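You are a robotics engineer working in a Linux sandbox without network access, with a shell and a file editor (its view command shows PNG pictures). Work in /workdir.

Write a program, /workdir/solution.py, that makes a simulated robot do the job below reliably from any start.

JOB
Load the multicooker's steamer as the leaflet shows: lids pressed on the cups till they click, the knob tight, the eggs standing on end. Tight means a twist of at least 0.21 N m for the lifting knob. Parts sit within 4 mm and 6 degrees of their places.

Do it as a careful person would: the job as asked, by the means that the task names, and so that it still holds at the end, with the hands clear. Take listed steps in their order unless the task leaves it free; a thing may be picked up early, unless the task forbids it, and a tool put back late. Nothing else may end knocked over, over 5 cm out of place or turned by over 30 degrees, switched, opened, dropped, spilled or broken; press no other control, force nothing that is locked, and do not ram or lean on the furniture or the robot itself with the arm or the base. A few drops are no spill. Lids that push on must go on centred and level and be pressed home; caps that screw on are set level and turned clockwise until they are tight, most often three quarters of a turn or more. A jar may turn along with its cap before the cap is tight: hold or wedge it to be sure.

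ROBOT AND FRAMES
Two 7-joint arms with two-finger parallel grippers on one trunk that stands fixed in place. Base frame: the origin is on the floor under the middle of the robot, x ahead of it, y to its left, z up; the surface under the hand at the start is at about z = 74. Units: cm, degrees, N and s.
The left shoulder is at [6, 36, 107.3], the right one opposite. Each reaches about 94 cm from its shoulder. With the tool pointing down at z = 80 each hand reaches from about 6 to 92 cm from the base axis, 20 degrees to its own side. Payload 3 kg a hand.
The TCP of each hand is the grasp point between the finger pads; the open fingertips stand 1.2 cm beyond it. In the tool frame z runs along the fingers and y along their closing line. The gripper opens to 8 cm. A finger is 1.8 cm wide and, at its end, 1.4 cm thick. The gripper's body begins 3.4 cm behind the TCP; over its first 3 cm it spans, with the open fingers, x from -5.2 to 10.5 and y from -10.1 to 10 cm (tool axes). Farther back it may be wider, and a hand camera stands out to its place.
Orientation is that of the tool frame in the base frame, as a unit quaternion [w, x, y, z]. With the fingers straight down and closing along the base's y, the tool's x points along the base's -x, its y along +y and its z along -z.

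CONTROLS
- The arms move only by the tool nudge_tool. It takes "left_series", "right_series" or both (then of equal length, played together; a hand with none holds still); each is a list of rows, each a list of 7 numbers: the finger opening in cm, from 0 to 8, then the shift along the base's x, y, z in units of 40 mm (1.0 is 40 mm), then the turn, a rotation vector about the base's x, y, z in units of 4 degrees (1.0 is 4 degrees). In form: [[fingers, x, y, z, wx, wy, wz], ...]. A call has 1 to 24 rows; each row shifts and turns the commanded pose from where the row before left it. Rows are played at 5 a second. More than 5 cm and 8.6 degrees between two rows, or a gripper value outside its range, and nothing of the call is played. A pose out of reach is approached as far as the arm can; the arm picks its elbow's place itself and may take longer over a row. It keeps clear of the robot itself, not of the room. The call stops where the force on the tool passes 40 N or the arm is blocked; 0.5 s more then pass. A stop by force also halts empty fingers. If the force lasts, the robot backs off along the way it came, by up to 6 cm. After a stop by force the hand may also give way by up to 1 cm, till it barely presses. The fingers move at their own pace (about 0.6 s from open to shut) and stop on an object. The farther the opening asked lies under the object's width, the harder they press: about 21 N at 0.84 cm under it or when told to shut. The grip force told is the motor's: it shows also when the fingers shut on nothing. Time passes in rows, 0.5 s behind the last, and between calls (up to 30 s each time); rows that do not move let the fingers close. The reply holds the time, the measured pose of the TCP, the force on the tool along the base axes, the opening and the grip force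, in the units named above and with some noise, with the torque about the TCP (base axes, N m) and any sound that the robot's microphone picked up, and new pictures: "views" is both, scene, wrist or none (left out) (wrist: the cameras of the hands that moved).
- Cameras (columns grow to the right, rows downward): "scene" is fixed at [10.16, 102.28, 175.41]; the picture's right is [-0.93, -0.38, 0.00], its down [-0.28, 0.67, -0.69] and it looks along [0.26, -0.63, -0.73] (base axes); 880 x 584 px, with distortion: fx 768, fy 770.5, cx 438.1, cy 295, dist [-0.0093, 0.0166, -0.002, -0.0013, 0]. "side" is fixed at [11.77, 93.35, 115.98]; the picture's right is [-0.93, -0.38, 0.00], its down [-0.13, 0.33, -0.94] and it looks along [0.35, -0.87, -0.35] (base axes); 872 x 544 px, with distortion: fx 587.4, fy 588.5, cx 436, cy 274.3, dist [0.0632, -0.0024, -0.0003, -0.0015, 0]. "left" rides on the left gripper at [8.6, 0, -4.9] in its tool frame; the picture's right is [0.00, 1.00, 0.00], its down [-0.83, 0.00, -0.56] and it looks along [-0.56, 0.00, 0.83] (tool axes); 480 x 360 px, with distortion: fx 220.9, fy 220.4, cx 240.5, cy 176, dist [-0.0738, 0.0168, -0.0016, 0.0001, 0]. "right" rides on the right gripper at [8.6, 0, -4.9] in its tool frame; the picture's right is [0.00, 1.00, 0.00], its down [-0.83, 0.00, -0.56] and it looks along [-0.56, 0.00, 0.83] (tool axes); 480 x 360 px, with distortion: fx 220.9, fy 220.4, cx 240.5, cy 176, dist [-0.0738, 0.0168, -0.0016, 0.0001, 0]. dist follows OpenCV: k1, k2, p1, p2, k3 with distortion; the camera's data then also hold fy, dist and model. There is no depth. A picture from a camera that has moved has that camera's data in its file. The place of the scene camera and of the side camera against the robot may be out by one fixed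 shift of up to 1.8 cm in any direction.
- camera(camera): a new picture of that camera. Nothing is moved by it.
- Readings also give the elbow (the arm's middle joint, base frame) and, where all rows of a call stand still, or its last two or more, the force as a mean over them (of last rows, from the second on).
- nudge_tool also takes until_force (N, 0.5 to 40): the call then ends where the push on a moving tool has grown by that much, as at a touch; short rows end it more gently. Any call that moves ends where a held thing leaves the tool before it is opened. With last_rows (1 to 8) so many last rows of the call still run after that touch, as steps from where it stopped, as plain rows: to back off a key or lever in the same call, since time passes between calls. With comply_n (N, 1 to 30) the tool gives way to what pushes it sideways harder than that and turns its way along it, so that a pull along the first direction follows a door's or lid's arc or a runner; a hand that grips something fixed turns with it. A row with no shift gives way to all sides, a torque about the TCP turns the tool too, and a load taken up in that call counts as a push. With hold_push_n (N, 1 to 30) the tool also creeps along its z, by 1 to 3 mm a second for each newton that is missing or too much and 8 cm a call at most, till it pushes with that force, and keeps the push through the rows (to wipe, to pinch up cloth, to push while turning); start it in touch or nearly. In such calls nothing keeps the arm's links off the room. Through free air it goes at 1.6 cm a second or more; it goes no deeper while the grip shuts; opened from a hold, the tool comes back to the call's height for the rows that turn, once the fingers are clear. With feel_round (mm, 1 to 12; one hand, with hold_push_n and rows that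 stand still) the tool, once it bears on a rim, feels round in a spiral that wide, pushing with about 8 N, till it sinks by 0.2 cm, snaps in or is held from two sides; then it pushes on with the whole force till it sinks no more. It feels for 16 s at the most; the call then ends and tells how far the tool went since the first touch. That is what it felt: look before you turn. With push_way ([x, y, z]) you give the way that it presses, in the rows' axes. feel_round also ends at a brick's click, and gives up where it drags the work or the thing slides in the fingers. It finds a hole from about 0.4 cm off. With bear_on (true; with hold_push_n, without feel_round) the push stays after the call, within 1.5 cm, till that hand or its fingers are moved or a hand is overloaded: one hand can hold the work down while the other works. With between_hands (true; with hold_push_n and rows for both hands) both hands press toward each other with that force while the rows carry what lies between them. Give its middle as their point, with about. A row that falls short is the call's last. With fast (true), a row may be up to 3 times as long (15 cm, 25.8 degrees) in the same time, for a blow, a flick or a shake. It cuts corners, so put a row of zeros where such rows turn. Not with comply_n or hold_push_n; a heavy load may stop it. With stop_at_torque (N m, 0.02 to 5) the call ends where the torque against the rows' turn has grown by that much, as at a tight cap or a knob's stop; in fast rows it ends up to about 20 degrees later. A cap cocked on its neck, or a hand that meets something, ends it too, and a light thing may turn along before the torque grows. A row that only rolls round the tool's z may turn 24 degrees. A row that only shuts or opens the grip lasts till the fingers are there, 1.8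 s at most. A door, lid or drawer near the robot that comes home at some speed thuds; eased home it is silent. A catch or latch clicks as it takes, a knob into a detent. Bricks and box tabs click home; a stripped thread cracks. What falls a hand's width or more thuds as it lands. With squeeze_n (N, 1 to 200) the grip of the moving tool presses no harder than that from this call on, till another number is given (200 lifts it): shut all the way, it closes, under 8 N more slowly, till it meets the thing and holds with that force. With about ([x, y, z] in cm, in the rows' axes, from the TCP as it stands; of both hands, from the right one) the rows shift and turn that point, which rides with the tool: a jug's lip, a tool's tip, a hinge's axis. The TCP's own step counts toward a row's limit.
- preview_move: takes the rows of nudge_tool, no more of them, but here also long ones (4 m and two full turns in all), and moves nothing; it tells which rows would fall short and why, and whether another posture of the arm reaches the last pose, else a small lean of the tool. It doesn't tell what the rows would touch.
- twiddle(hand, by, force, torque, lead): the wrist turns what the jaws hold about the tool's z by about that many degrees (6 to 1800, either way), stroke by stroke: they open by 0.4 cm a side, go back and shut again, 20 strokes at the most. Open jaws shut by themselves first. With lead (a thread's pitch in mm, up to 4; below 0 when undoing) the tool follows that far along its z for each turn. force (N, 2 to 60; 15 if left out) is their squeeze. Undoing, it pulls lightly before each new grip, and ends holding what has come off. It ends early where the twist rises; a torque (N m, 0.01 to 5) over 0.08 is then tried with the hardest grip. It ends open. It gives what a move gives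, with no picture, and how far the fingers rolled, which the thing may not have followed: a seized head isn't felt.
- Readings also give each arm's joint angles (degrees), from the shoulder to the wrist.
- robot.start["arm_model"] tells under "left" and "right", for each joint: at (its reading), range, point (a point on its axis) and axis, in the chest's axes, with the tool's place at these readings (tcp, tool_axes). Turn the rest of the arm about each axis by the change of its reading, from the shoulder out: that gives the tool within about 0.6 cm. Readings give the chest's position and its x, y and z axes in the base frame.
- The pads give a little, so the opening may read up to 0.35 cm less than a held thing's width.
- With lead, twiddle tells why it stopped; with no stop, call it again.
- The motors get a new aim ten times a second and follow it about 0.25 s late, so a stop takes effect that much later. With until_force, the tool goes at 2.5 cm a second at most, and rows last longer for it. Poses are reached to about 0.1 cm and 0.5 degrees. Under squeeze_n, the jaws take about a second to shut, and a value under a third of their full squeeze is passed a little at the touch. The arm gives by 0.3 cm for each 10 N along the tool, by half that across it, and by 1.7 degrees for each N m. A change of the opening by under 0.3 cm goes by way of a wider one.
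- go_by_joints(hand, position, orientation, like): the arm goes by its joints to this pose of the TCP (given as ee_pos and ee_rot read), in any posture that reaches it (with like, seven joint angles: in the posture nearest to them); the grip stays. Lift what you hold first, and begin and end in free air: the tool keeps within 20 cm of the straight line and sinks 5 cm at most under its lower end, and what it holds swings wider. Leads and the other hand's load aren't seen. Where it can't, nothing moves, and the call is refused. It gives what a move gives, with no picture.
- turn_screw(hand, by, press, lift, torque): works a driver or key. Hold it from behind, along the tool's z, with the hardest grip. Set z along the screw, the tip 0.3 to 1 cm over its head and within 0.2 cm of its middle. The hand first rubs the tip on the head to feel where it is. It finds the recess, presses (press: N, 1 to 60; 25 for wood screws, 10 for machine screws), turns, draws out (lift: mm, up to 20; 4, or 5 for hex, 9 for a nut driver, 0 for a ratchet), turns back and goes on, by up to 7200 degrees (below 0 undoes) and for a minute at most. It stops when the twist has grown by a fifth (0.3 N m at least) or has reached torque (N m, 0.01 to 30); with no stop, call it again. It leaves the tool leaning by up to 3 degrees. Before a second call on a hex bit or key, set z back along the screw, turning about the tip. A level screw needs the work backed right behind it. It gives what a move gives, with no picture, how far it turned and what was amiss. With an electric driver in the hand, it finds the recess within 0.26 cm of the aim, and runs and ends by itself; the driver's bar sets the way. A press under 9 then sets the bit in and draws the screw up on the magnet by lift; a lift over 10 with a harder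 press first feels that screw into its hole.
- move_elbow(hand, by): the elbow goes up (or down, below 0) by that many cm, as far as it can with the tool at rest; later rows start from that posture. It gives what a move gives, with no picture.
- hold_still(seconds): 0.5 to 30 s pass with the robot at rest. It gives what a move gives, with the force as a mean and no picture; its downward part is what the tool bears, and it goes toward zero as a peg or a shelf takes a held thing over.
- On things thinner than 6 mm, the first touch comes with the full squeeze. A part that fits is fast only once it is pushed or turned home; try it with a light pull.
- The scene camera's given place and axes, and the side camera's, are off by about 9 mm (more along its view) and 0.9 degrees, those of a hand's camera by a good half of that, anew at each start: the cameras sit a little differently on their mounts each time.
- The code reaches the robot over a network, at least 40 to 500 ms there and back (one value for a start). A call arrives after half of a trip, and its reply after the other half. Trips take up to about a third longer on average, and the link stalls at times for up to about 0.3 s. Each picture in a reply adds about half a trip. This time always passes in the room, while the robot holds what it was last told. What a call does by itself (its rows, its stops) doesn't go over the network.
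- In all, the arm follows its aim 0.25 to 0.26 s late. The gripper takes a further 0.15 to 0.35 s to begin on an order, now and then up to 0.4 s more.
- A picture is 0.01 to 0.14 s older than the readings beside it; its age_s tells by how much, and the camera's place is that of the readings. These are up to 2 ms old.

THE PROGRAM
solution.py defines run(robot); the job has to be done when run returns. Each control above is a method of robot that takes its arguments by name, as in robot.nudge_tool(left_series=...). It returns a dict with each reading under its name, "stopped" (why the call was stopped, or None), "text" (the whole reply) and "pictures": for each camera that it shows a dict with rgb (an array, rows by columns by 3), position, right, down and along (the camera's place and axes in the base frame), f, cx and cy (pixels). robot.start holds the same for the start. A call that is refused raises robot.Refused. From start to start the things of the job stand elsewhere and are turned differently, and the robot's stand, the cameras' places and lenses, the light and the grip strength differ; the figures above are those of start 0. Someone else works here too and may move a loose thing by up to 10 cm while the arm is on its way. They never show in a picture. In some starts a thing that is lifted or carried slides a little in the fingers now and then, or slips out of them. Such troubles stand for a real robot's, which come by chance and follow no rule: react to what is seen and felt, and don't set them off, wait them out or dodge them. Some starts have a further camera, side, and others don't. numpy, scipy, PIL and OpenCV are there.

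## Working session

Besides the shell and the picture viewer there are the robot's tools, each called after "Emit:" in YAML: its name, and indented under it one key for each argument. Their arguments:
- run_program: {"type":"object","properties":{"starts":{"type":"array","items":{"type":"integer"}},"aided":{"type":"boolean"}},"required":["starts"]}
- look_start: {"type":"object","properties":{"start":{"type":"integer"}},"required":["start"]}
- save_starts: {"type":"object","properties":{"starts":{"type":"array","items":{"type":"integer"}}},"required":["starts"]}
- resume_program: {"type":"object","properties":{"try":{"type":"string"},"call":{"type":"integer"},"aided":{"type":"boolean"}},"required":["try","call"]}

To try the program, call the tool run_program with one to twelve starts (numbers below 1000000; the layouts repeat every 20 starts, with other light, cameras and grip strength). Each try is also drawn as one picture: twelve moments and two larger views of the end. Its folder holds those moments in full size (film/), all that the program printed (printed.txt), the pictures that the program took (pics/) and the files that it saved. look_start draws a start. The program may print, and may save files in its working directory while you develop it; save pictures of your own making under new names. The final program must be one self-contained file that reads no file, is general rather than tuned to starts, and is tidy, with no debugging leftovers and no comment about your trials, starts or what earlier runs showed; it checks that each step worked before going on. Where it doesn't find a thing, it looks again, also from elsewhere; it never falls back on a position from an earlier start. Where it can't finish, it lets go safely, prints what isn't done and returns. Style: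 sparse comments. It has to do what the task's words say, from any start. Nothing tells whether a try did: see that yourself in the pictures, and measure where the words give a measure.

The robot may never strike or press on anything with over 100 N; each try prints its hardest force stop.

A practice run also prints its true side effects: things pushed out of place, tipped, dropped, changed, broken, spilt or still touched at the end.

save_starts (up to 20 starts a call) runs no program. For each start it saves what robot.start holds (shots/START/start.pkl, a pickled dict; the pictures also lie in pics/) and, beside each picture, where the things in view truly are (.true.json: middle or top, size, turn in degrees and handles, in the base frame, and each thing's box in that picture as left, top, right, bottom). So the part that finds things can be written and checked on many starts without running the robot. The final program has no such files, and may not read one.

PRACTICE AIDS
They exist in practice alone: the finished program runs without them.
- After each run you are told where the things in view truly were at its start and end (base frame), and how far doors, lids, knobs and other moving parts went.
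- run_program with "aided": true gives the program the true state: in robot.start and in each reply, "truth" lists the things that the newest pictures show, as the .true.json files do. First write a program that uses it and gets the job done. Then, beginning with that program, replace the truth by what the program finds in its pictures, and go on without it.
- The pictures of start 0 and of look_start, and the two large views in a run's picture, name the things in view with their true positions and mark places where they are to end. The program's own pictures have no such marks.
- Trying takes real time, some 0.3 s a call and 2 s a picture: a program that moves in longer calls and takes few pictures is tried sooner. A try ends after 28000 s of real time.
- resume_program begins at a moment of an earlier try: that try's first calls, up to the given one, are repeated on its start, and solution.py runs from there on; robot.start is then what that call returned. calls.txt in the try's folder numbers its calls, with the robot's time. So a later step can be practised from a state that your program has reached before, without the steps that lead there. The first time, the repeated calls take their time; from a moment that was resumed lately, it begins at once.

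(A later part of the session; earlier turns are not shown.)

View /workdir/view/leaf.png

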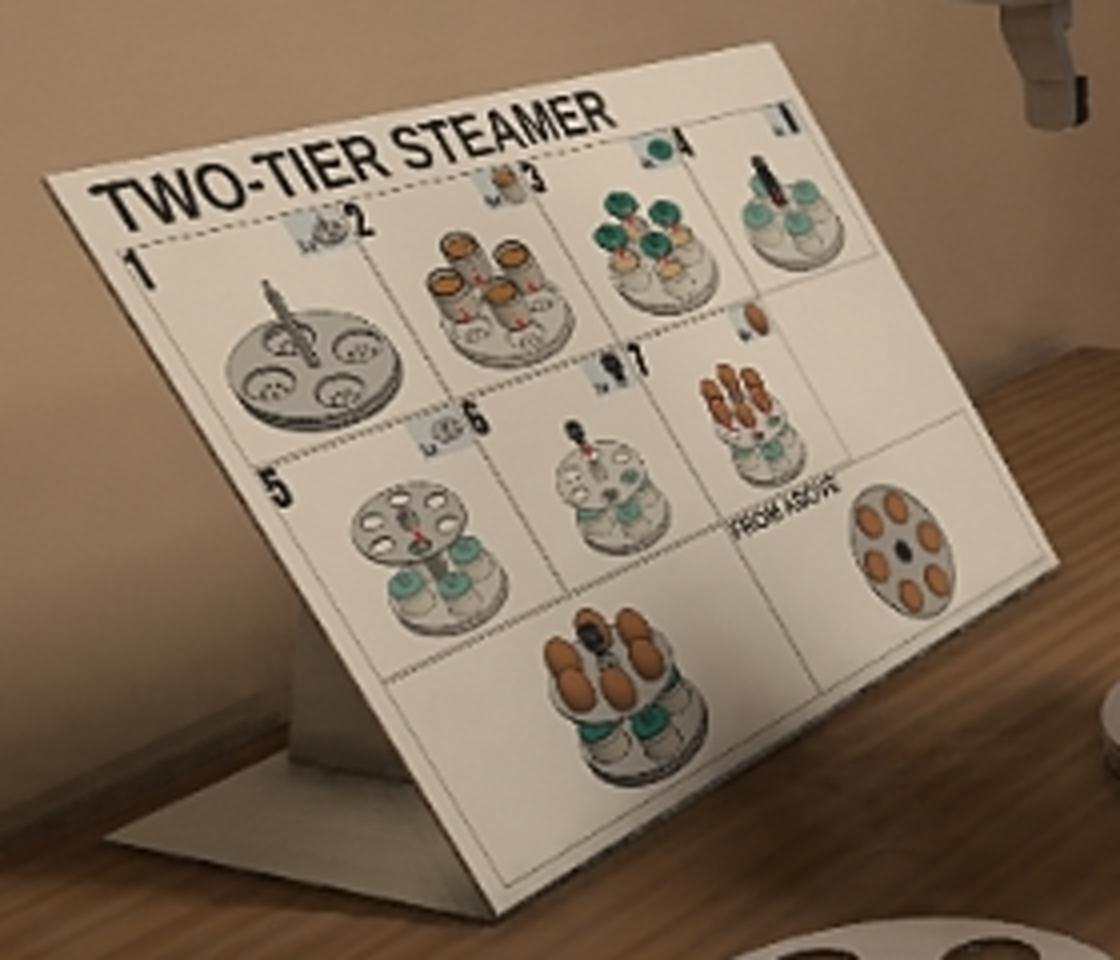

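View /workdir/view/sc0.png

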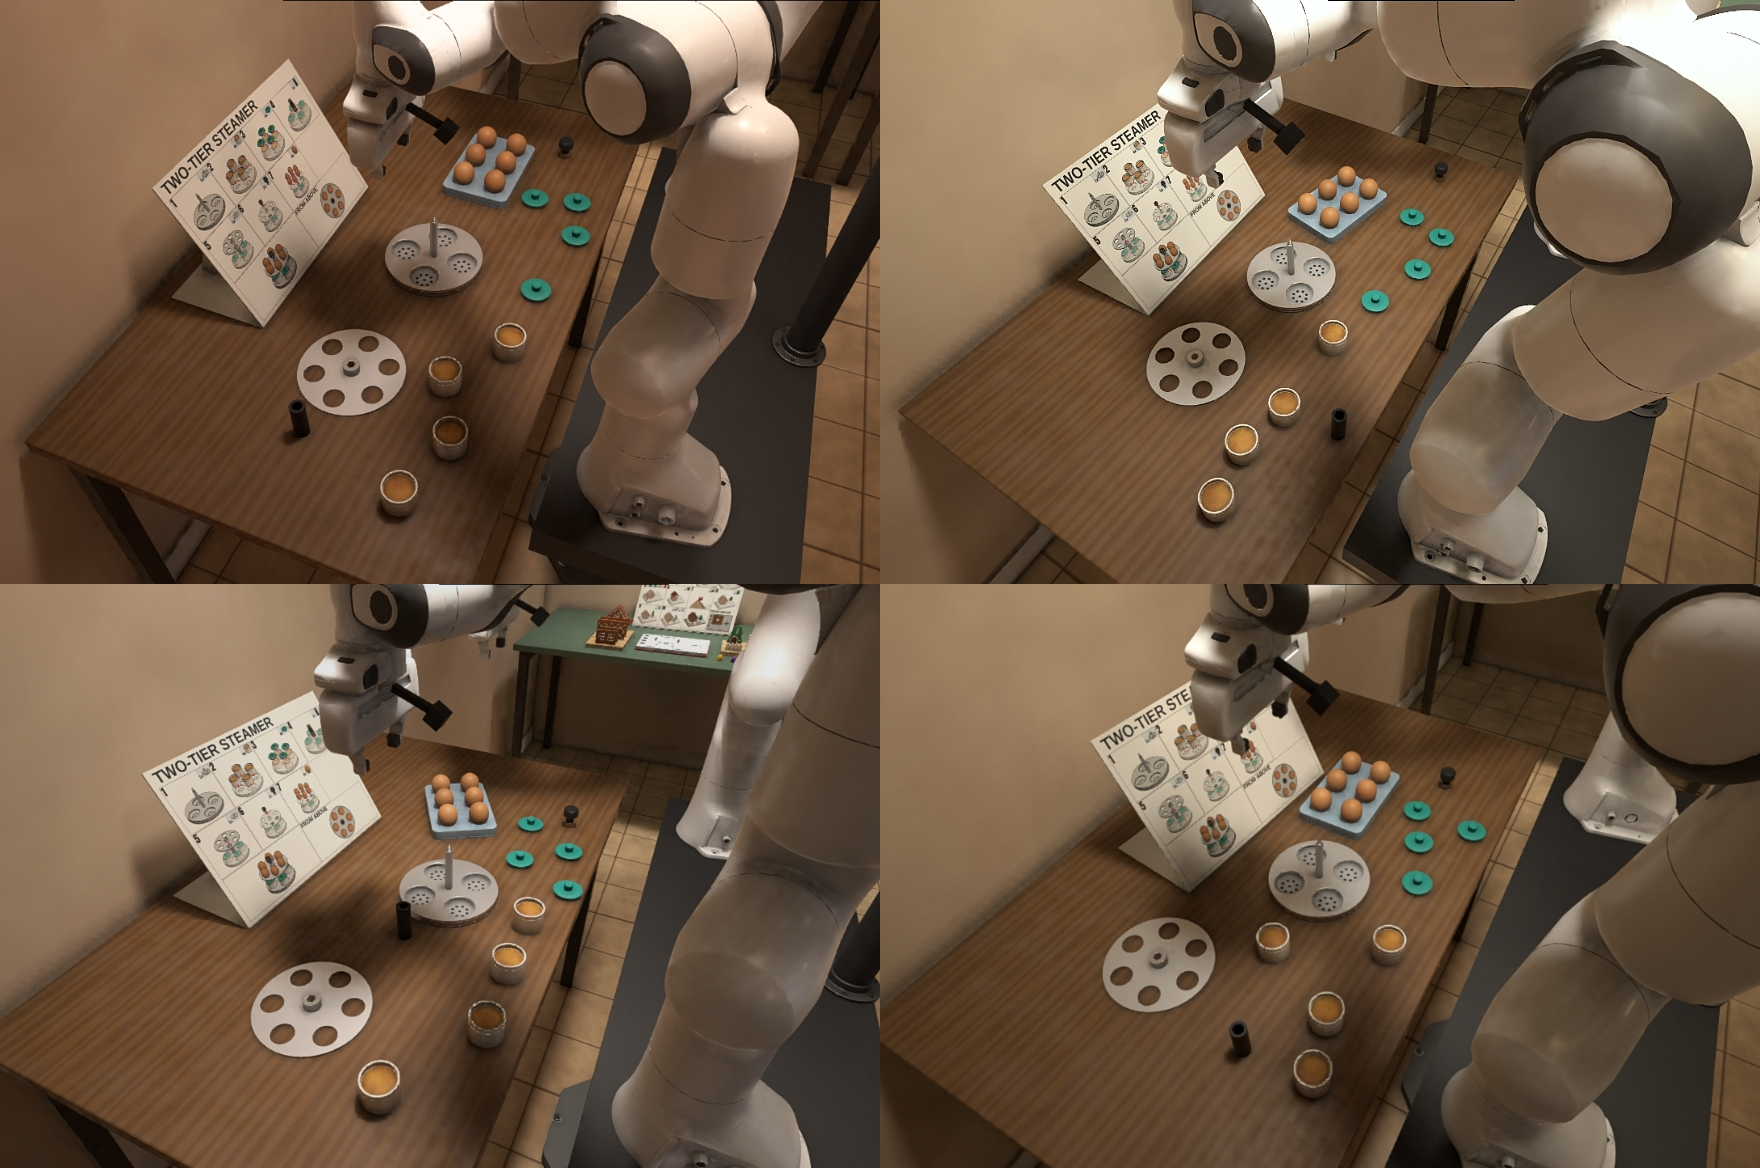

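View /workdir/view/sc1.png

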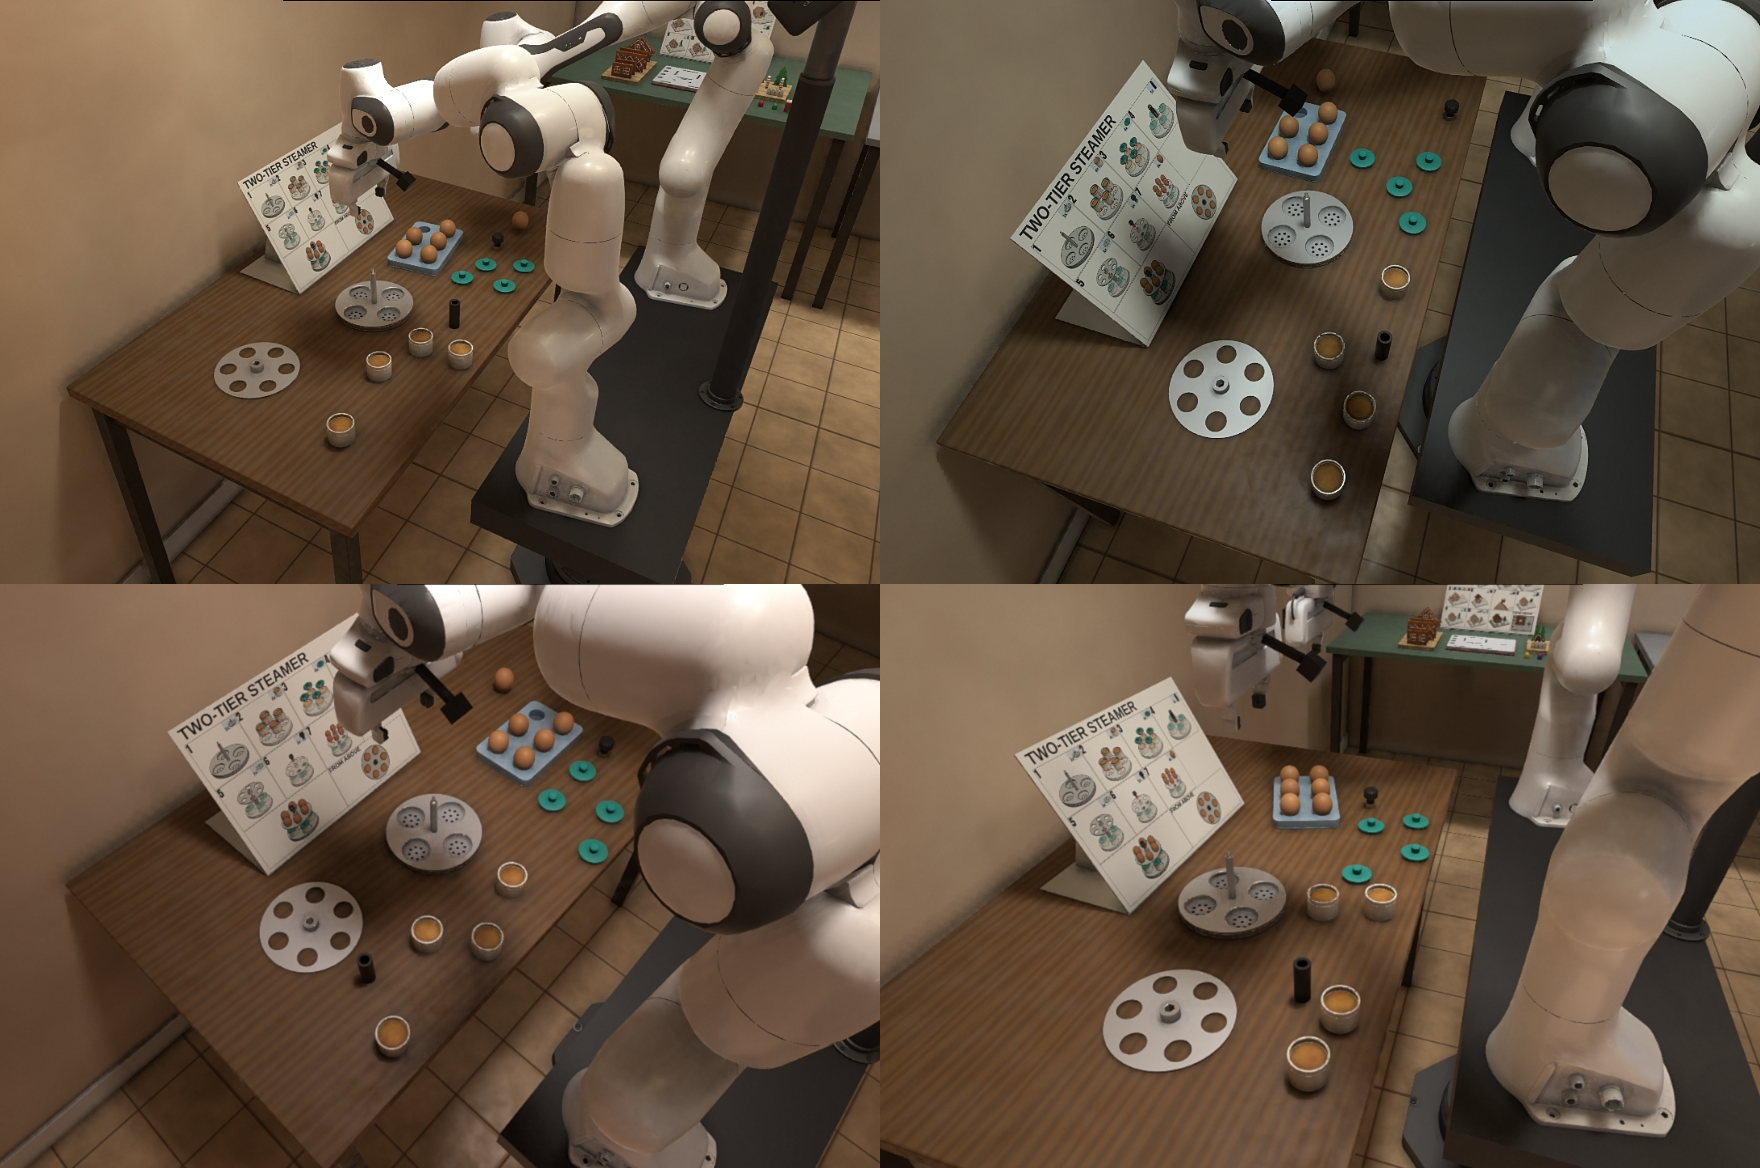

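View /workdir/view/sc2.png

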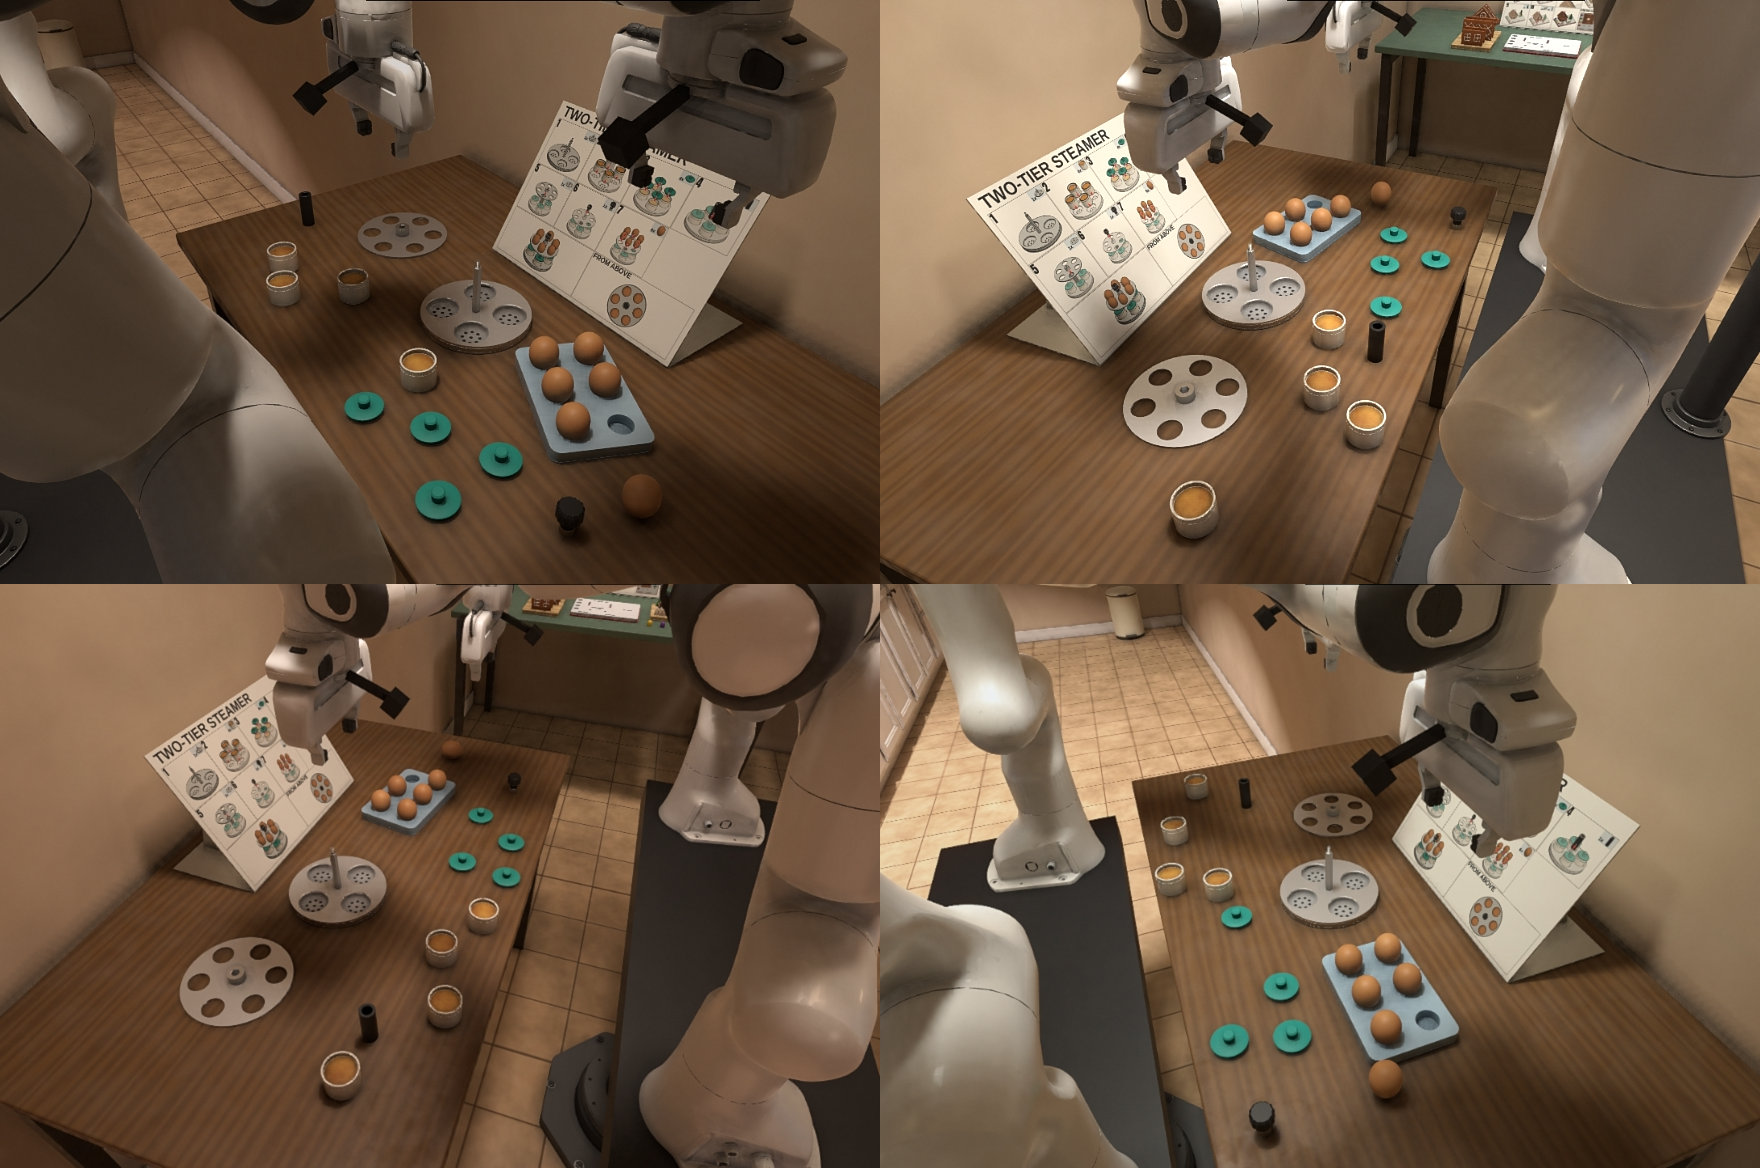

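View /workdir/view/sc3.png

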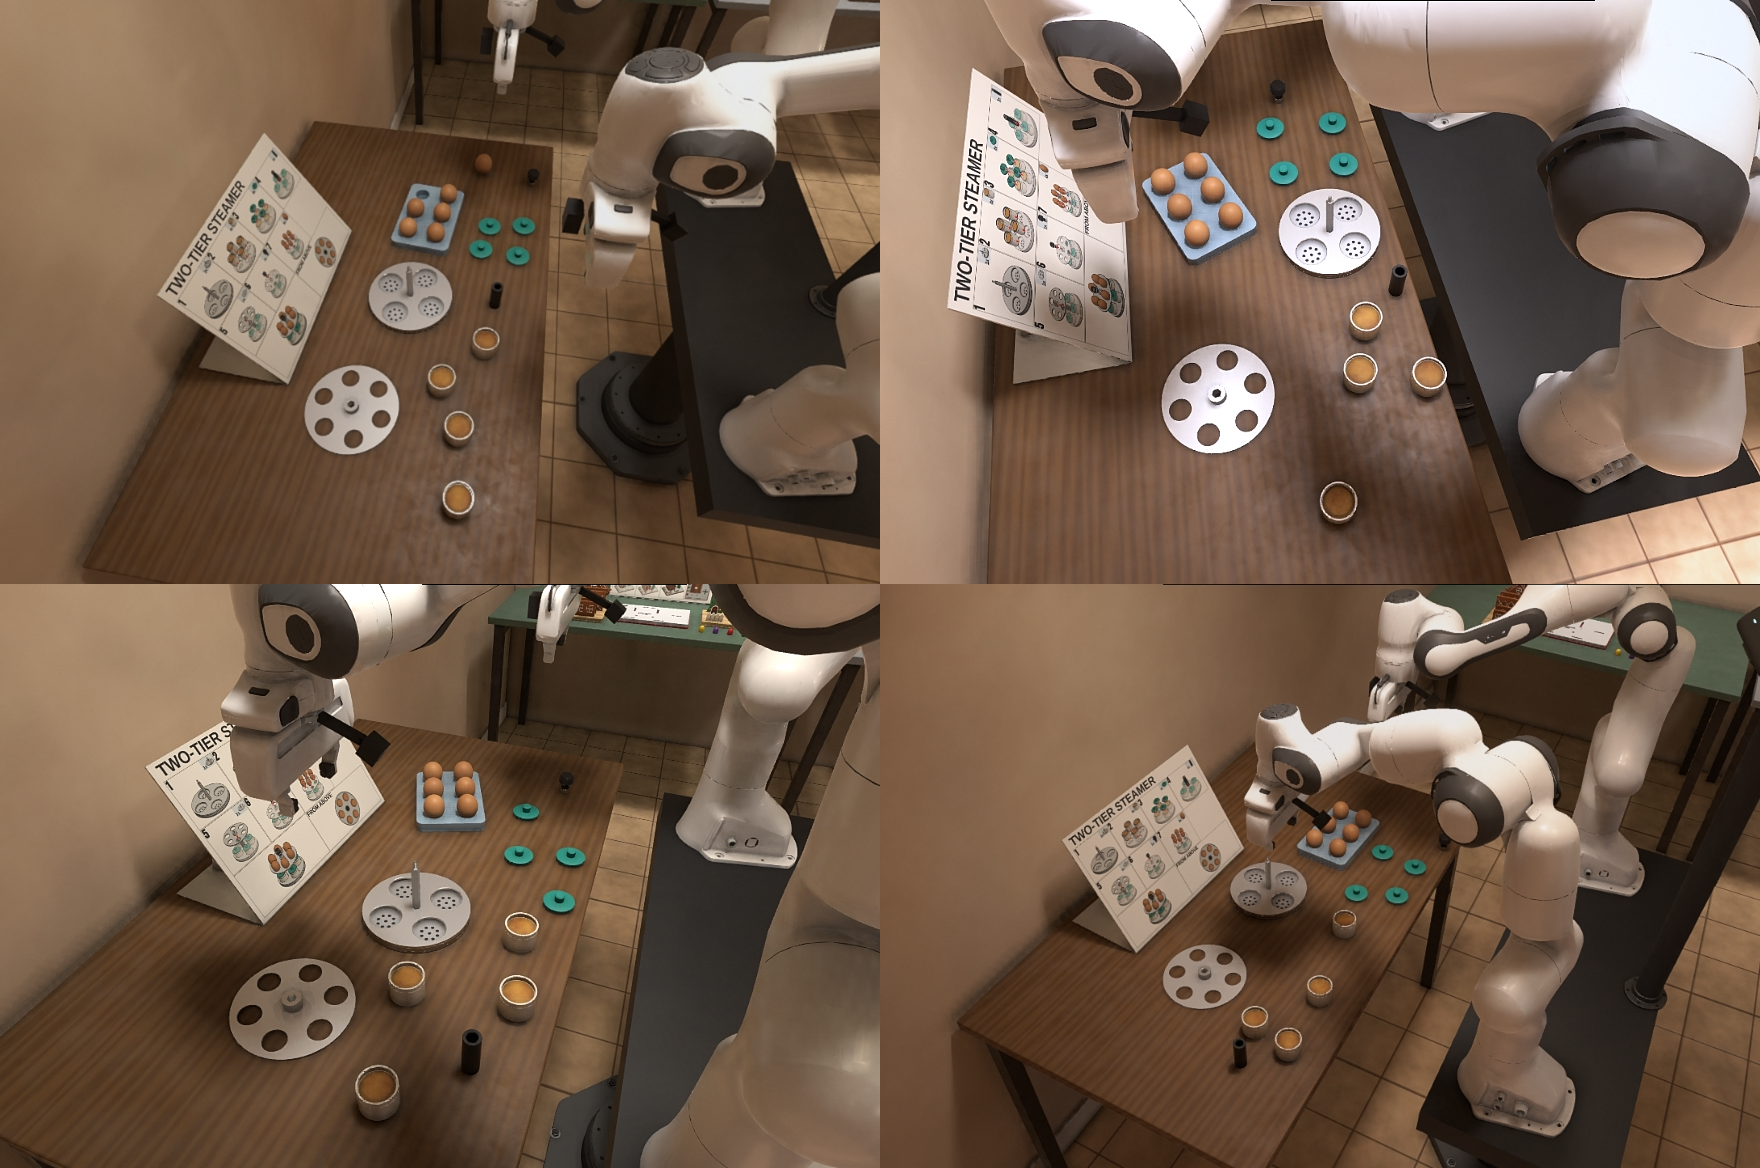

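View /workdir/view/sc4.png

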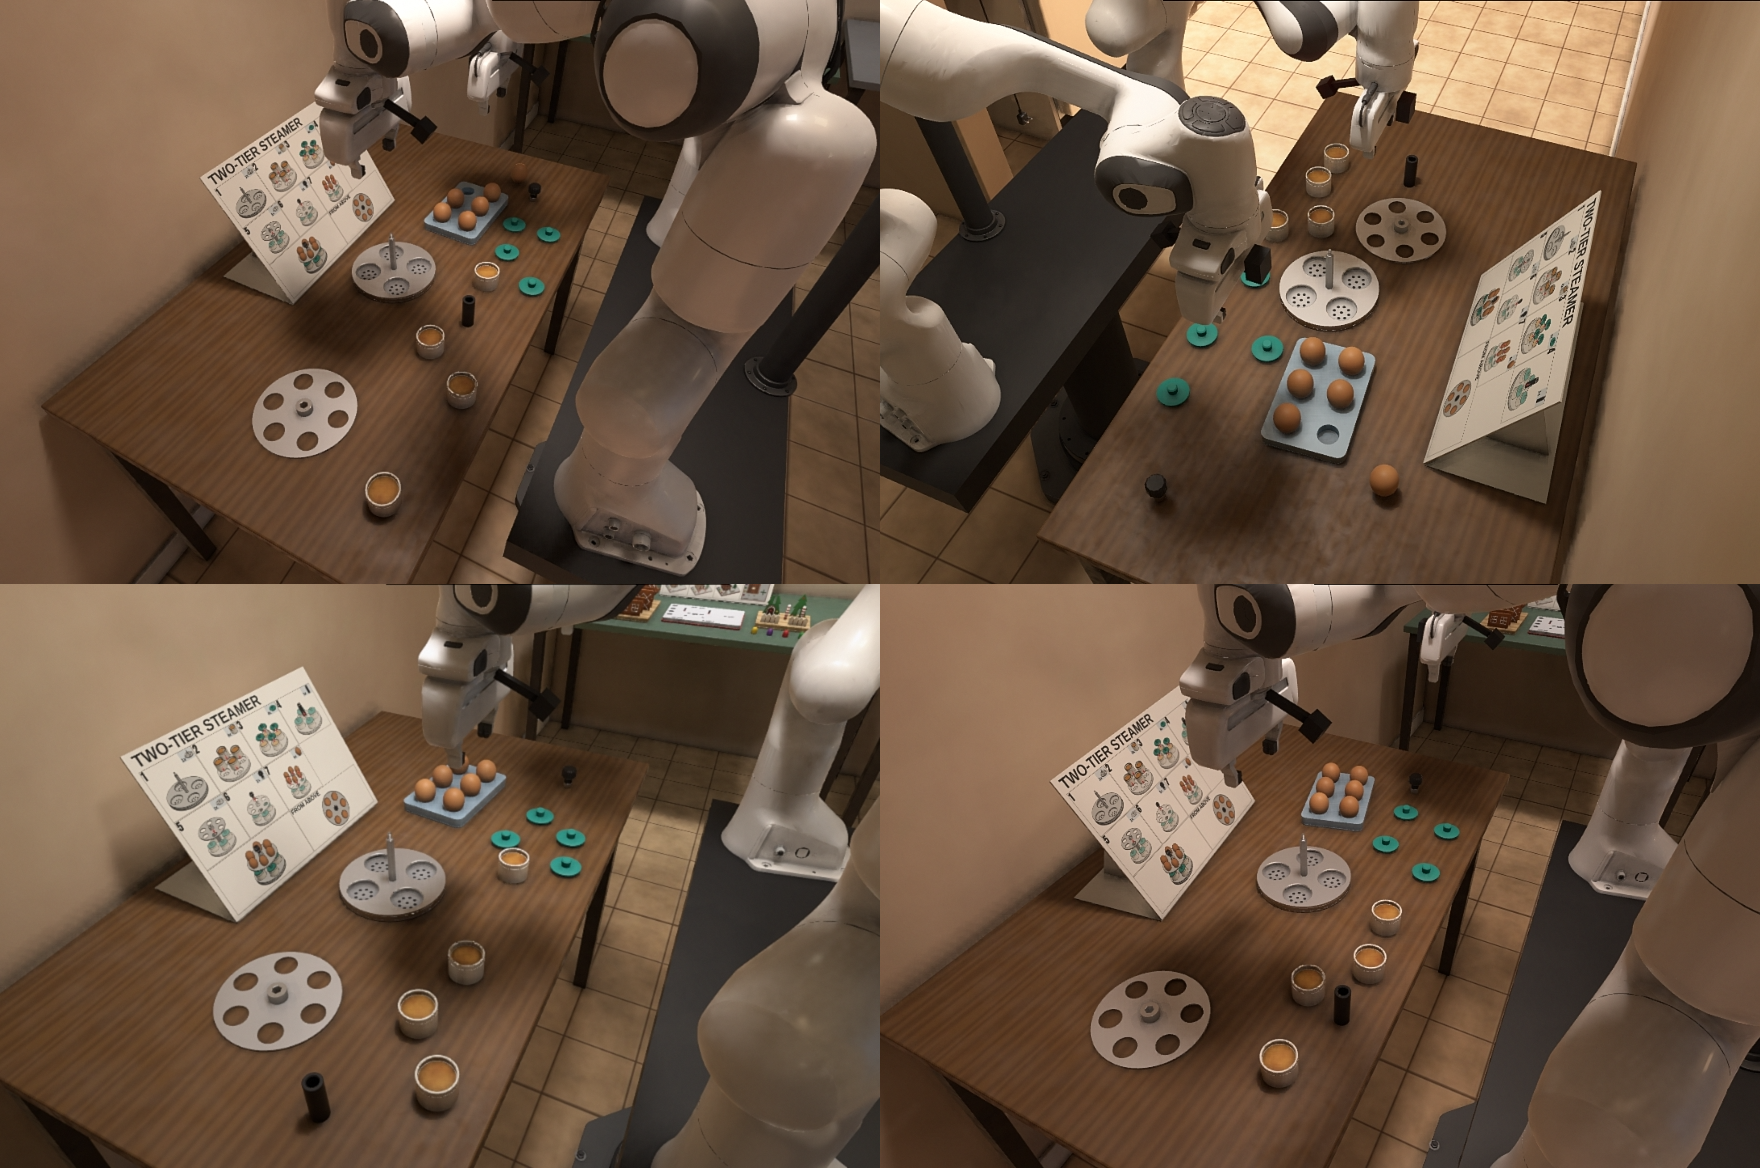

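```bash
cd /workdir; python3 - <<'E'
import json,glob,pickle
for s in range(20):
    th={}
    for f in glob.glob(f'shots/{s}/pics/*.true.json'):
        for t in json.load(open(f))['things']:
            th[(t['name'],tuple(t['centre']))]=t
    for k,t in th.items():
        if t['name']=='brown egg' and t['foot_top_z'][0]<74.5: print(s,t)
    st=pickle.load(open(f'shots/{s}/start.pkl','rb'))
    print(s, st['left_ee_rot'], st['right_ee_rot'], {k:(p['f'],p['rgb'].shape) for k,p in st['pictures'].items()}, sorted({k[0] for k in th}))
E
```

```text
0 [0.0, 0.0, 1.0, 0.0] [-0.001, -0.001, 1.0, -0.001] {'scene': (768.0, (584, 880, 3)), 'right': (220.9, (360, 480, 3)), 'left': (220.9, (360, 480, 3)), 'side': (587.4, (544, 872, 3))} ['brown egg', 'cup lid', 'egg rack', 'pudding cup', 'spacer sleeve', 'steamer base']
1 [0.0, 0.0, 1.0, 0.0] [0.0, -0.001, 1.0, 0.0] {'scene': (532.3, (584, 880, 3)), 'right': (220.9, (360, 480, 3)), 'left': (220.9, (360, 480, 3)), 'side': (556.1, (544, 872, 3))} ['brown egg', 'cup lid', 'egg rack', 'pudding cup', 'spacer sleeve', 'steamer base']
2 [0.0, 0.0, 1.0, 0.0] [0.0, 0.0, 1.0, 0.0] {'scene': (563.0, (584, 880, 3)), 'right': (220.9, (360, 480, 3)), 'left': (220.9, (360, 480, 3)), 'side': (654.0, (544, 872, 3))} ['brown egg', 'cup lid', 'egg rack', 'pudding cup', 'spacer sleeve', 'steamer base']
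3 [0.0, 0.0, 1.0, 0.0] [0.0, -0.001, 1.0, 0.0] {'scene': (554.3, (584, 880, 3)), 'right': (220.9, (360, 480, 3)), 'left': (220.9, (360, 480, 3)), 'side': (623.4, (544, 872, 3))} ['brown egg', 'cup lid', 'egg rack', 'pudding cup', 'spacer sleeve', 'steamer base']
4 {'name': 'brown egg', 'centre': [47.6, -40.3, 76.8], 'size': [4.4, 4.4, 5.7], 'yaw': -110.0, 'tilt': 0, 'foot_top_z': [74.0, 79.7]}
4 [0.0, 0.0, 1.0, 0.0] [0.0, 0.0, 1.0, 0.0] {'scene': (768.0, (584, 880, 3)), 'right': (220.9, (360, 480, 3)), 'left': (220.9, (360, 480, 3)), 'side': (721.0, (544, 872, 3))} ['brown egg', 'cup lid', 'egg rack', 'pudding cup', 'spacer sleeve', 'steamer base']
5 {'name': 'brown egg', 'centre': [57.4, -36.4, 76.8], 'size': [4.4, 4.4, 5.7], 'yaw': 58.0, 'tilt': 0, 'foot_top_z': [74.0, 79.7]}
5 [0.0, 0.0, 1.0, 0.0] [0.0, 0.0, 1.0, 0.0] {'scene': (587.2, (584, 880, 3)), 'right': (220.9, (360, 480, 3)), 'left': (220.9, (360, 480, 3)), 'side': (686.2, (544, 872, 3))} ['brown egg', 'cup lid', 'egg rack', 'pudding cup', 'spacer sleeve', 'steamer base']
6 {'name': 'brown egg', 'centre': [76.8, -26.2, 76.8], 'size': [4.4, 4.4, 5.7], 'yaw': -111.0, 'tilt': 0, 'foot_top_z': [74.0, 79.7], 'box': [7, 168, 36, 189]}
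6 [0.0, 0.0, 1.0, 0.0] [0.0, 0.0, 1.0, 0.0] {'scene': (604.8, (584, 880, 3)), 'right': (220.9, (360, 480, 3)), 'left': (220.9, (360, 480, 3)), 'side': (721.0, (544, 872, 3))} ['brown egg', 'cup lid', 'egg rack', 'pudding cup', 'spacer sleeve', 'steamer base']
7 [0.0, 0.0, 1.0, 0.0] [0.0, 0.0, 1.0, 0.0] {'scene': (578.8, (584, 880, 3)), 'right': (220.9, (360, 480, 3)), 'left': (220.9, (360, 480, 3)), 'side': (721.0, (544, 872, 3))} ['brown egg', 'cup lid', 'egg rack', 'pudding cup', 'spacer sleeve', 'steamer base']
8 {'name': 'brown egg', 'centre': [47.7, -38.3, 76.8], 'size': [4.4, 4.4, 5.7], 'yaw': -11.0, 'tilt': 0, 'foot_top_z': [74.0, 79.7], 'box': [-13, 122, 20, 148]}
8 [0.0, -0.001, 1.0, 0.0] [0.0, -0.001, 1.0, 0.0] {'scene': (634.2, (584, 880, 3)), 'right': (220.9, (360, 480, 3)), 'left': (220.9, (360, 480, 3)), 'side': (591.1, (544, 872, 3))} ['brown egg', 'cup lid', 'egg rack', 'pudding cup', 'spacer sleeve', 'steamer base']
9 {'name': 'brown egg', 'centre': [44.4, -40.6, 76.8], 'size': [4.4, 4.4, 5.7], 'yaw': -94.0, 'tilt': 0, 'foot_top_z': [74.0, 79.7]}
9 [0.0, 0.0, 1.0, 0.0] [0.0, 0.0, 1.0, 0.0] {'scene': (586.6, (584, 880, 3)), 'right': (220.9, (360, 480, 3)), 'left': (220.9, (360, 480, 3)), 'side': (721.0, (544, 872, 3))} ['brown egg', 'cup lid', 'egg rack', 'pudding cup', 'spacer sleeve', 'steamer base']
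10 {'name': 'brown egg', 'centre': [65.5, -43.2, 76.2], 'size': [4.4, 4.4, 5.7], 'yaw': -78.0, 'tilt': 80, 'foot_top_z': [72.6, 79.7]}
10 [0.0, 0.0, 1.0, 0.0] [0.0, 0.0, 1.0, 0.0] {'scene': (552.3, (584, 880, 3)), 'right': (220.9, (360, 480, 3)), 'left': (220.9, (360, 480, 3)), 'side': (664.1, (544, 872, 3))} ['brown egg', 'cup lid', 'egg rack', 'pudding cup', 'spacer sleeve', 'steamer base']
11 {'name': 'brown egg', 'centre': [44.6, -34.6, 76.8], 'size': [4.4, 4.4, 5.7], 'yaw': 167.0, 'tilt': 0, 'foot_top_z': [74.0, 79.7]}
11 [0.0, -0.001, 1.0, 0.0] [0.0, 0.0, 1.0, 0.0] {'scene': (557.3, (584, 880, 3)), 'right': (220.9, (360, 480, 3)), 'left': (220.9, (360, 480, 3)), 'side': (721.0, (544, 872, 3))} ['brown egg', 'cup lid', 'egg rack', 'pudding cup', 'spacer sleeve', 'steamer base']
12 {'name': 'brown egg', 'centre': [65.4, -30.2, 76.8], 'size': [4.4, 4.4, 5.7], 'yaw': 116.0, 'tilt': 0, 'foot_top_z': [74.0, 79.7], 'box': [-13, 177, 4, 198]}
12 [0.0, 0.0, 1.0, 0.0] [0.0, 0.0, 1.0, 0.0] {'scene': (484.4, (584, 880, 3)), 'right': (220.9, (360, 480, 3)), 'left': (220.9, (360, 480, 3)), 'side': (621.0, (544, 872, 3))} ['brown egg', 'cup lid', 'egg rack', 'pudding cup', 'spacer sleeve', 'steamer base']
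13 [0.0, 0.0, 1.0, 0.0] [0.0, 0.0, 1.0, 0.0] {'scene': (590.2, (584, 880, 3)), 'right': (220.9, (360, 480, 3)), 'left': (220.9, (360, 480, 3)), 'side': (721.0, (544, 872, 3))} ['brown egg', 'cup lid', 'egg rack', 'pudding cup', 'spacer sleeve', 'steamer base']
14 [0.0, 0.0, 1.0, 0.0] [0.0, 0.0, 1.0, 0.0] {'scene': (573.5, (584, 880, 3)), 'right': (220.9, (360, 480, 3)), 'left': (220.9, (360, 480, 3)), 'side': (555.9, (544, 872, 3))} ['brown egg', 'cup lid', 'egg rack', 'pudding cup', 'spacer sleeve', 'steamer base']
15 [0.0, 0.0, 1.0, 0.0] [0.0, 0.0, 1.0, 0.0] {'scene': (768.0, (584, 880, 3)), 'right': (220.9, (360, 480, 3)), 'left': (220.9, (360, 480, 3)), 'side': (721.0, (544, 872, 3))} ['brown egg', 'cup lid', 'egg rack', 'pudding cup', 'spacer sleeve', 'steamer base']
16 {'name': 'brown egg', 'centre': [48.3, -39.9, 76.8], 'size': [4.4, 4.4, 5.7], 'yaw': -84.0, 'tilt': 0, 'foot_top_z': [74.0, 79.7]}
16 [0.0, 0.0, 1.0, 0.0] [0.0, 0.0, 1.0, 0.0] {'scene': (527.6, (584, 880, 3)), 'right': (220.9, (360, 480, 3)), 'left': (220.9, (360, 480, 3)), 'side': (653.3, (544, 872, 3))} ['brown egg', 'cup lid', 'egg rack', 'pudding cup', 'spacer sleeve', 'steamer base']
17 {'name': 'brown egg', 'centre': [76.5, -23.9, 76.8], 'size': [4.4, 4.4, 5.7], 'yaw': -138.0, 'tilt': 0, 'foot_top_z': [74.0, 79.7], 'box': [-10, 189, 24, 215]}
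17 [0.0, 0.0, 1.0, 0.0] [0.0, 0.0, 1.0, 0.0] {'scene': (768.0, (584, 880, 3)), 'right': (220.9, (360, 480, 3)), 'left': (220.9, (360, 480, 3)), 'side': (721.0, (544, 872, 3))} ['brown egg', 'cup lid', 'egg rack', 'pudding cup', 'spacer sleeve', 'steamer base']
18 [0.0, 0.0, 1.0, 0.0] [0.0, 0.0, 1.0, 0.0] {'scene': (605.9, (584, 880, 3)), 'right': (220.9, (360, 480, 3)), 'left': (220.9, (360, 480, 3)), 'side': (721.0, (544, 872, 3))} ['brown egg', 'cup lid', 'egg rack', 'pudding cup', 'spacer sleeve', 'steamer base']
19 [0.0, 0.0, 1.0, 0.0] [0.0, 0.0, 1.0, 0.0] {'scene': (571.1, (584, 880, 3)), 'right': (220.9, (360, 480, 3)), 'left': (220.9, (360, 480, 3)), 'side': (580.8, (544, 872, 3))} ['brown egg', 'cup lid', 'egg rack', 'pudding cup', 'spacer sleeve', 'steamer base']
```

Emit:
look_start:
  start: 8

```text
clock: 0.0
left_ee_pos: [40.58, 6.24, 107.62]
left_ee_rot: [0.0, -0.001, 1.0, 0.0]
left_force: [-0.6, 0.4, 0.3]
left_moment: [-0.01, -0.02, 0.01]
left_finger_gap: 8.0
left_grasp_force: 0.0
left_joint angles: [32.0, -16.0, 8.3, 135.2, 2.6, 60.7, 38.7]
left_elbow: [4.46, 35.7, 139.8]
right_ee_pos: [49.14, -33.02, 113.26]
right_ee_rot: [0.0, -0.001, 1.0, 0.0]
right_force: [-0.6, 0.0, 0.2]
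right_moment: [0.0, 0.01, 0.01]
right_finger_gap: 8.0
right_grasp_force: 0.1
right_joint angles: [0.1, -22.5, 3.4, 132.9, 1.4, 69.5, 2.7]
right_elbow: [1.58, -35.32, 139.92]
chest position: [0.02, 0.0, 107.29]
chest axes: [[1.0, 0.0004, 0.0], [-0.0004, 1.0, 0.0], [0.0, 0.0, 1.0]]
pictures: runs/002_start8/pics/000_scene.png, runs/002_start8/pics/000_right.png, runs/002_start8/pics/000_left.png, runs/002_start8/pics/000_side.png
```

View /workdir/runs/002_start8/pics/000_side.png

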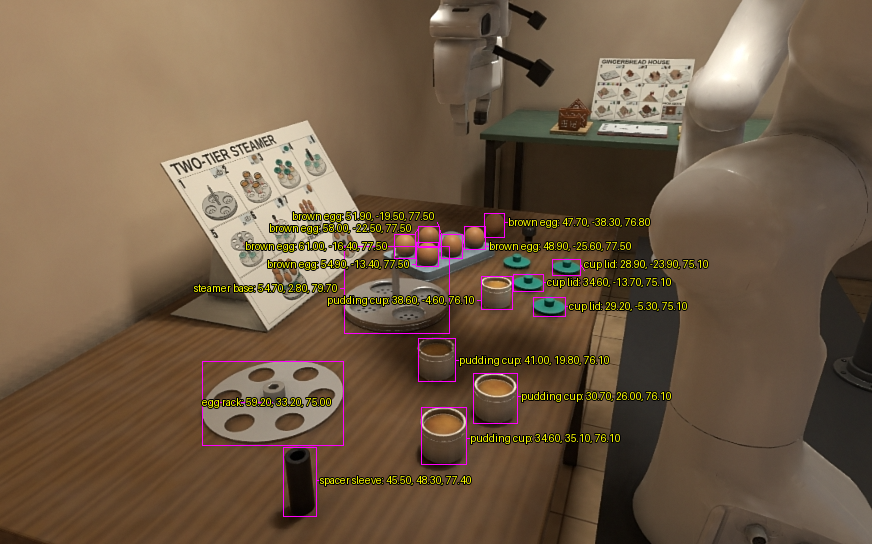

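```bash
cd /workdir; mkdir -p dev; cat > dev/mot0.py <<'E'
import numpy as np, pickle
from scipy.spatial.transform import Rotation as Rot
DOWN=np.diag([-1.,1.,-1.])
def Rz(a): return Rot.from_euler('z',a,degrees=True).as_matrix()
def down(yaw=0,pitch=0): return Rz(yaw)@Rot.from_euler('y',pitch,degrees=True).as_matrix()@DOWN
CAM=np.array([8.6,0,-4.9])
class Arm:
    def __init__(s,robot,side):
        s.r=robot; s.side=side; s.grip=8.; s.take(robot.start)
    def take(s,o):
        s.o=o
        s.p=np.array(o[s.side+'_ee_pos'],float); q=o[s.side+'_ee_rot']
        s.R=Rot.from_quat([q[1],q[2],q[3],q[0]]).as_matrix()
    def rows(s,rows,**kw):
        o=s.r.nudge_tool(**{s.side+'_series':rows},**kw); s.take(o); return o
    def go(s,p=None,R=None,step=4.,astep=8.,grip=None,views=None,**kw):
        if grip is not None: s.grip=grip
        d=(np.array(p,float)-s.p) if p is not None else np.zeros(3)
        w=np.degrees(Rot.from_matrix(R@s.R.T).as_rotvec()) if R is not None else np.zeros(3)
        n=int(max(1,np.ceil(np.linalg.norm(d)/step),np.ceil(np.linalg.norm(w)/astep)))
        rows=[[s.grip,*(d/n/4),*(w/n/4)] for _ in range(n)]
        rows=[[float(x) for x in r] for r in rows]
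        while rows:
            k=dict(kw)
            if len(rows)<=24 and views: k['views']=views
            o=s.rows(rows[:24],**k); rows=rows[24:]
            if o['stopped']: print('stopped',o['stopped']); break
        if p is not None: print(s.side,'err',np.round(s.p-p,2),np.round(np.degrees(Rot.from_matrix(R@s.R.T).as_rotvec()),2) if R is not None else '', o['clock'])
        return o
    def view(s,target,dist,yaw=0,pitch=0):
        R=down(yaw,pitch); al=R@np.array([-.563,0,.826])
        s.go(np.array(target)-al*dist-R@CAM,R)
        return s.r.camera(camera=s.side)
E
cat dev/mot0.py > solution.py; cat >> solution.py <<'E'
def run(robot):
    L=Arm(robot,'left'); R=Arm(robot,'right')
    print(robot.start.get('truth'))
    print([m for m in dir(robot) if not m.startswith('_')])
    o=L.view([49.8,4,78],24,0,34); print(o['text']); print(o.keys()); print(o.get('truth'))
    L.view([49.8,4,80],20,0,0)
    L.view([49.8,4,84],15,0,0)
    L.view([49.8,4,80],20,-60,0)
    L.view([52.5,33.6,75],20,0,34)
    L.view([52.5,33.6,76],14,0,0)
    L.view([54.5,47,78],18,0,0)
    L.view([37.2,30.2,77],16,0,0)
    o=L.go([45,30,100],down(0)); print(o['text'])
    R.view([28.9,-22.5,75],15,0,0)
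    o=R.view([35,-38,76],22,0,0); print(o.get('truth'))
    o=R.view([49,-25,77],24,0,34)
    R.go([45,-25,100],down(0))
    R.go([50,5,100],down(180,0)@np.eye(3)) if 0 else None
    L.view([72,10,85],28,0,-10)
    robot.camera(camera='side')
E
```

```text
(no output)
```

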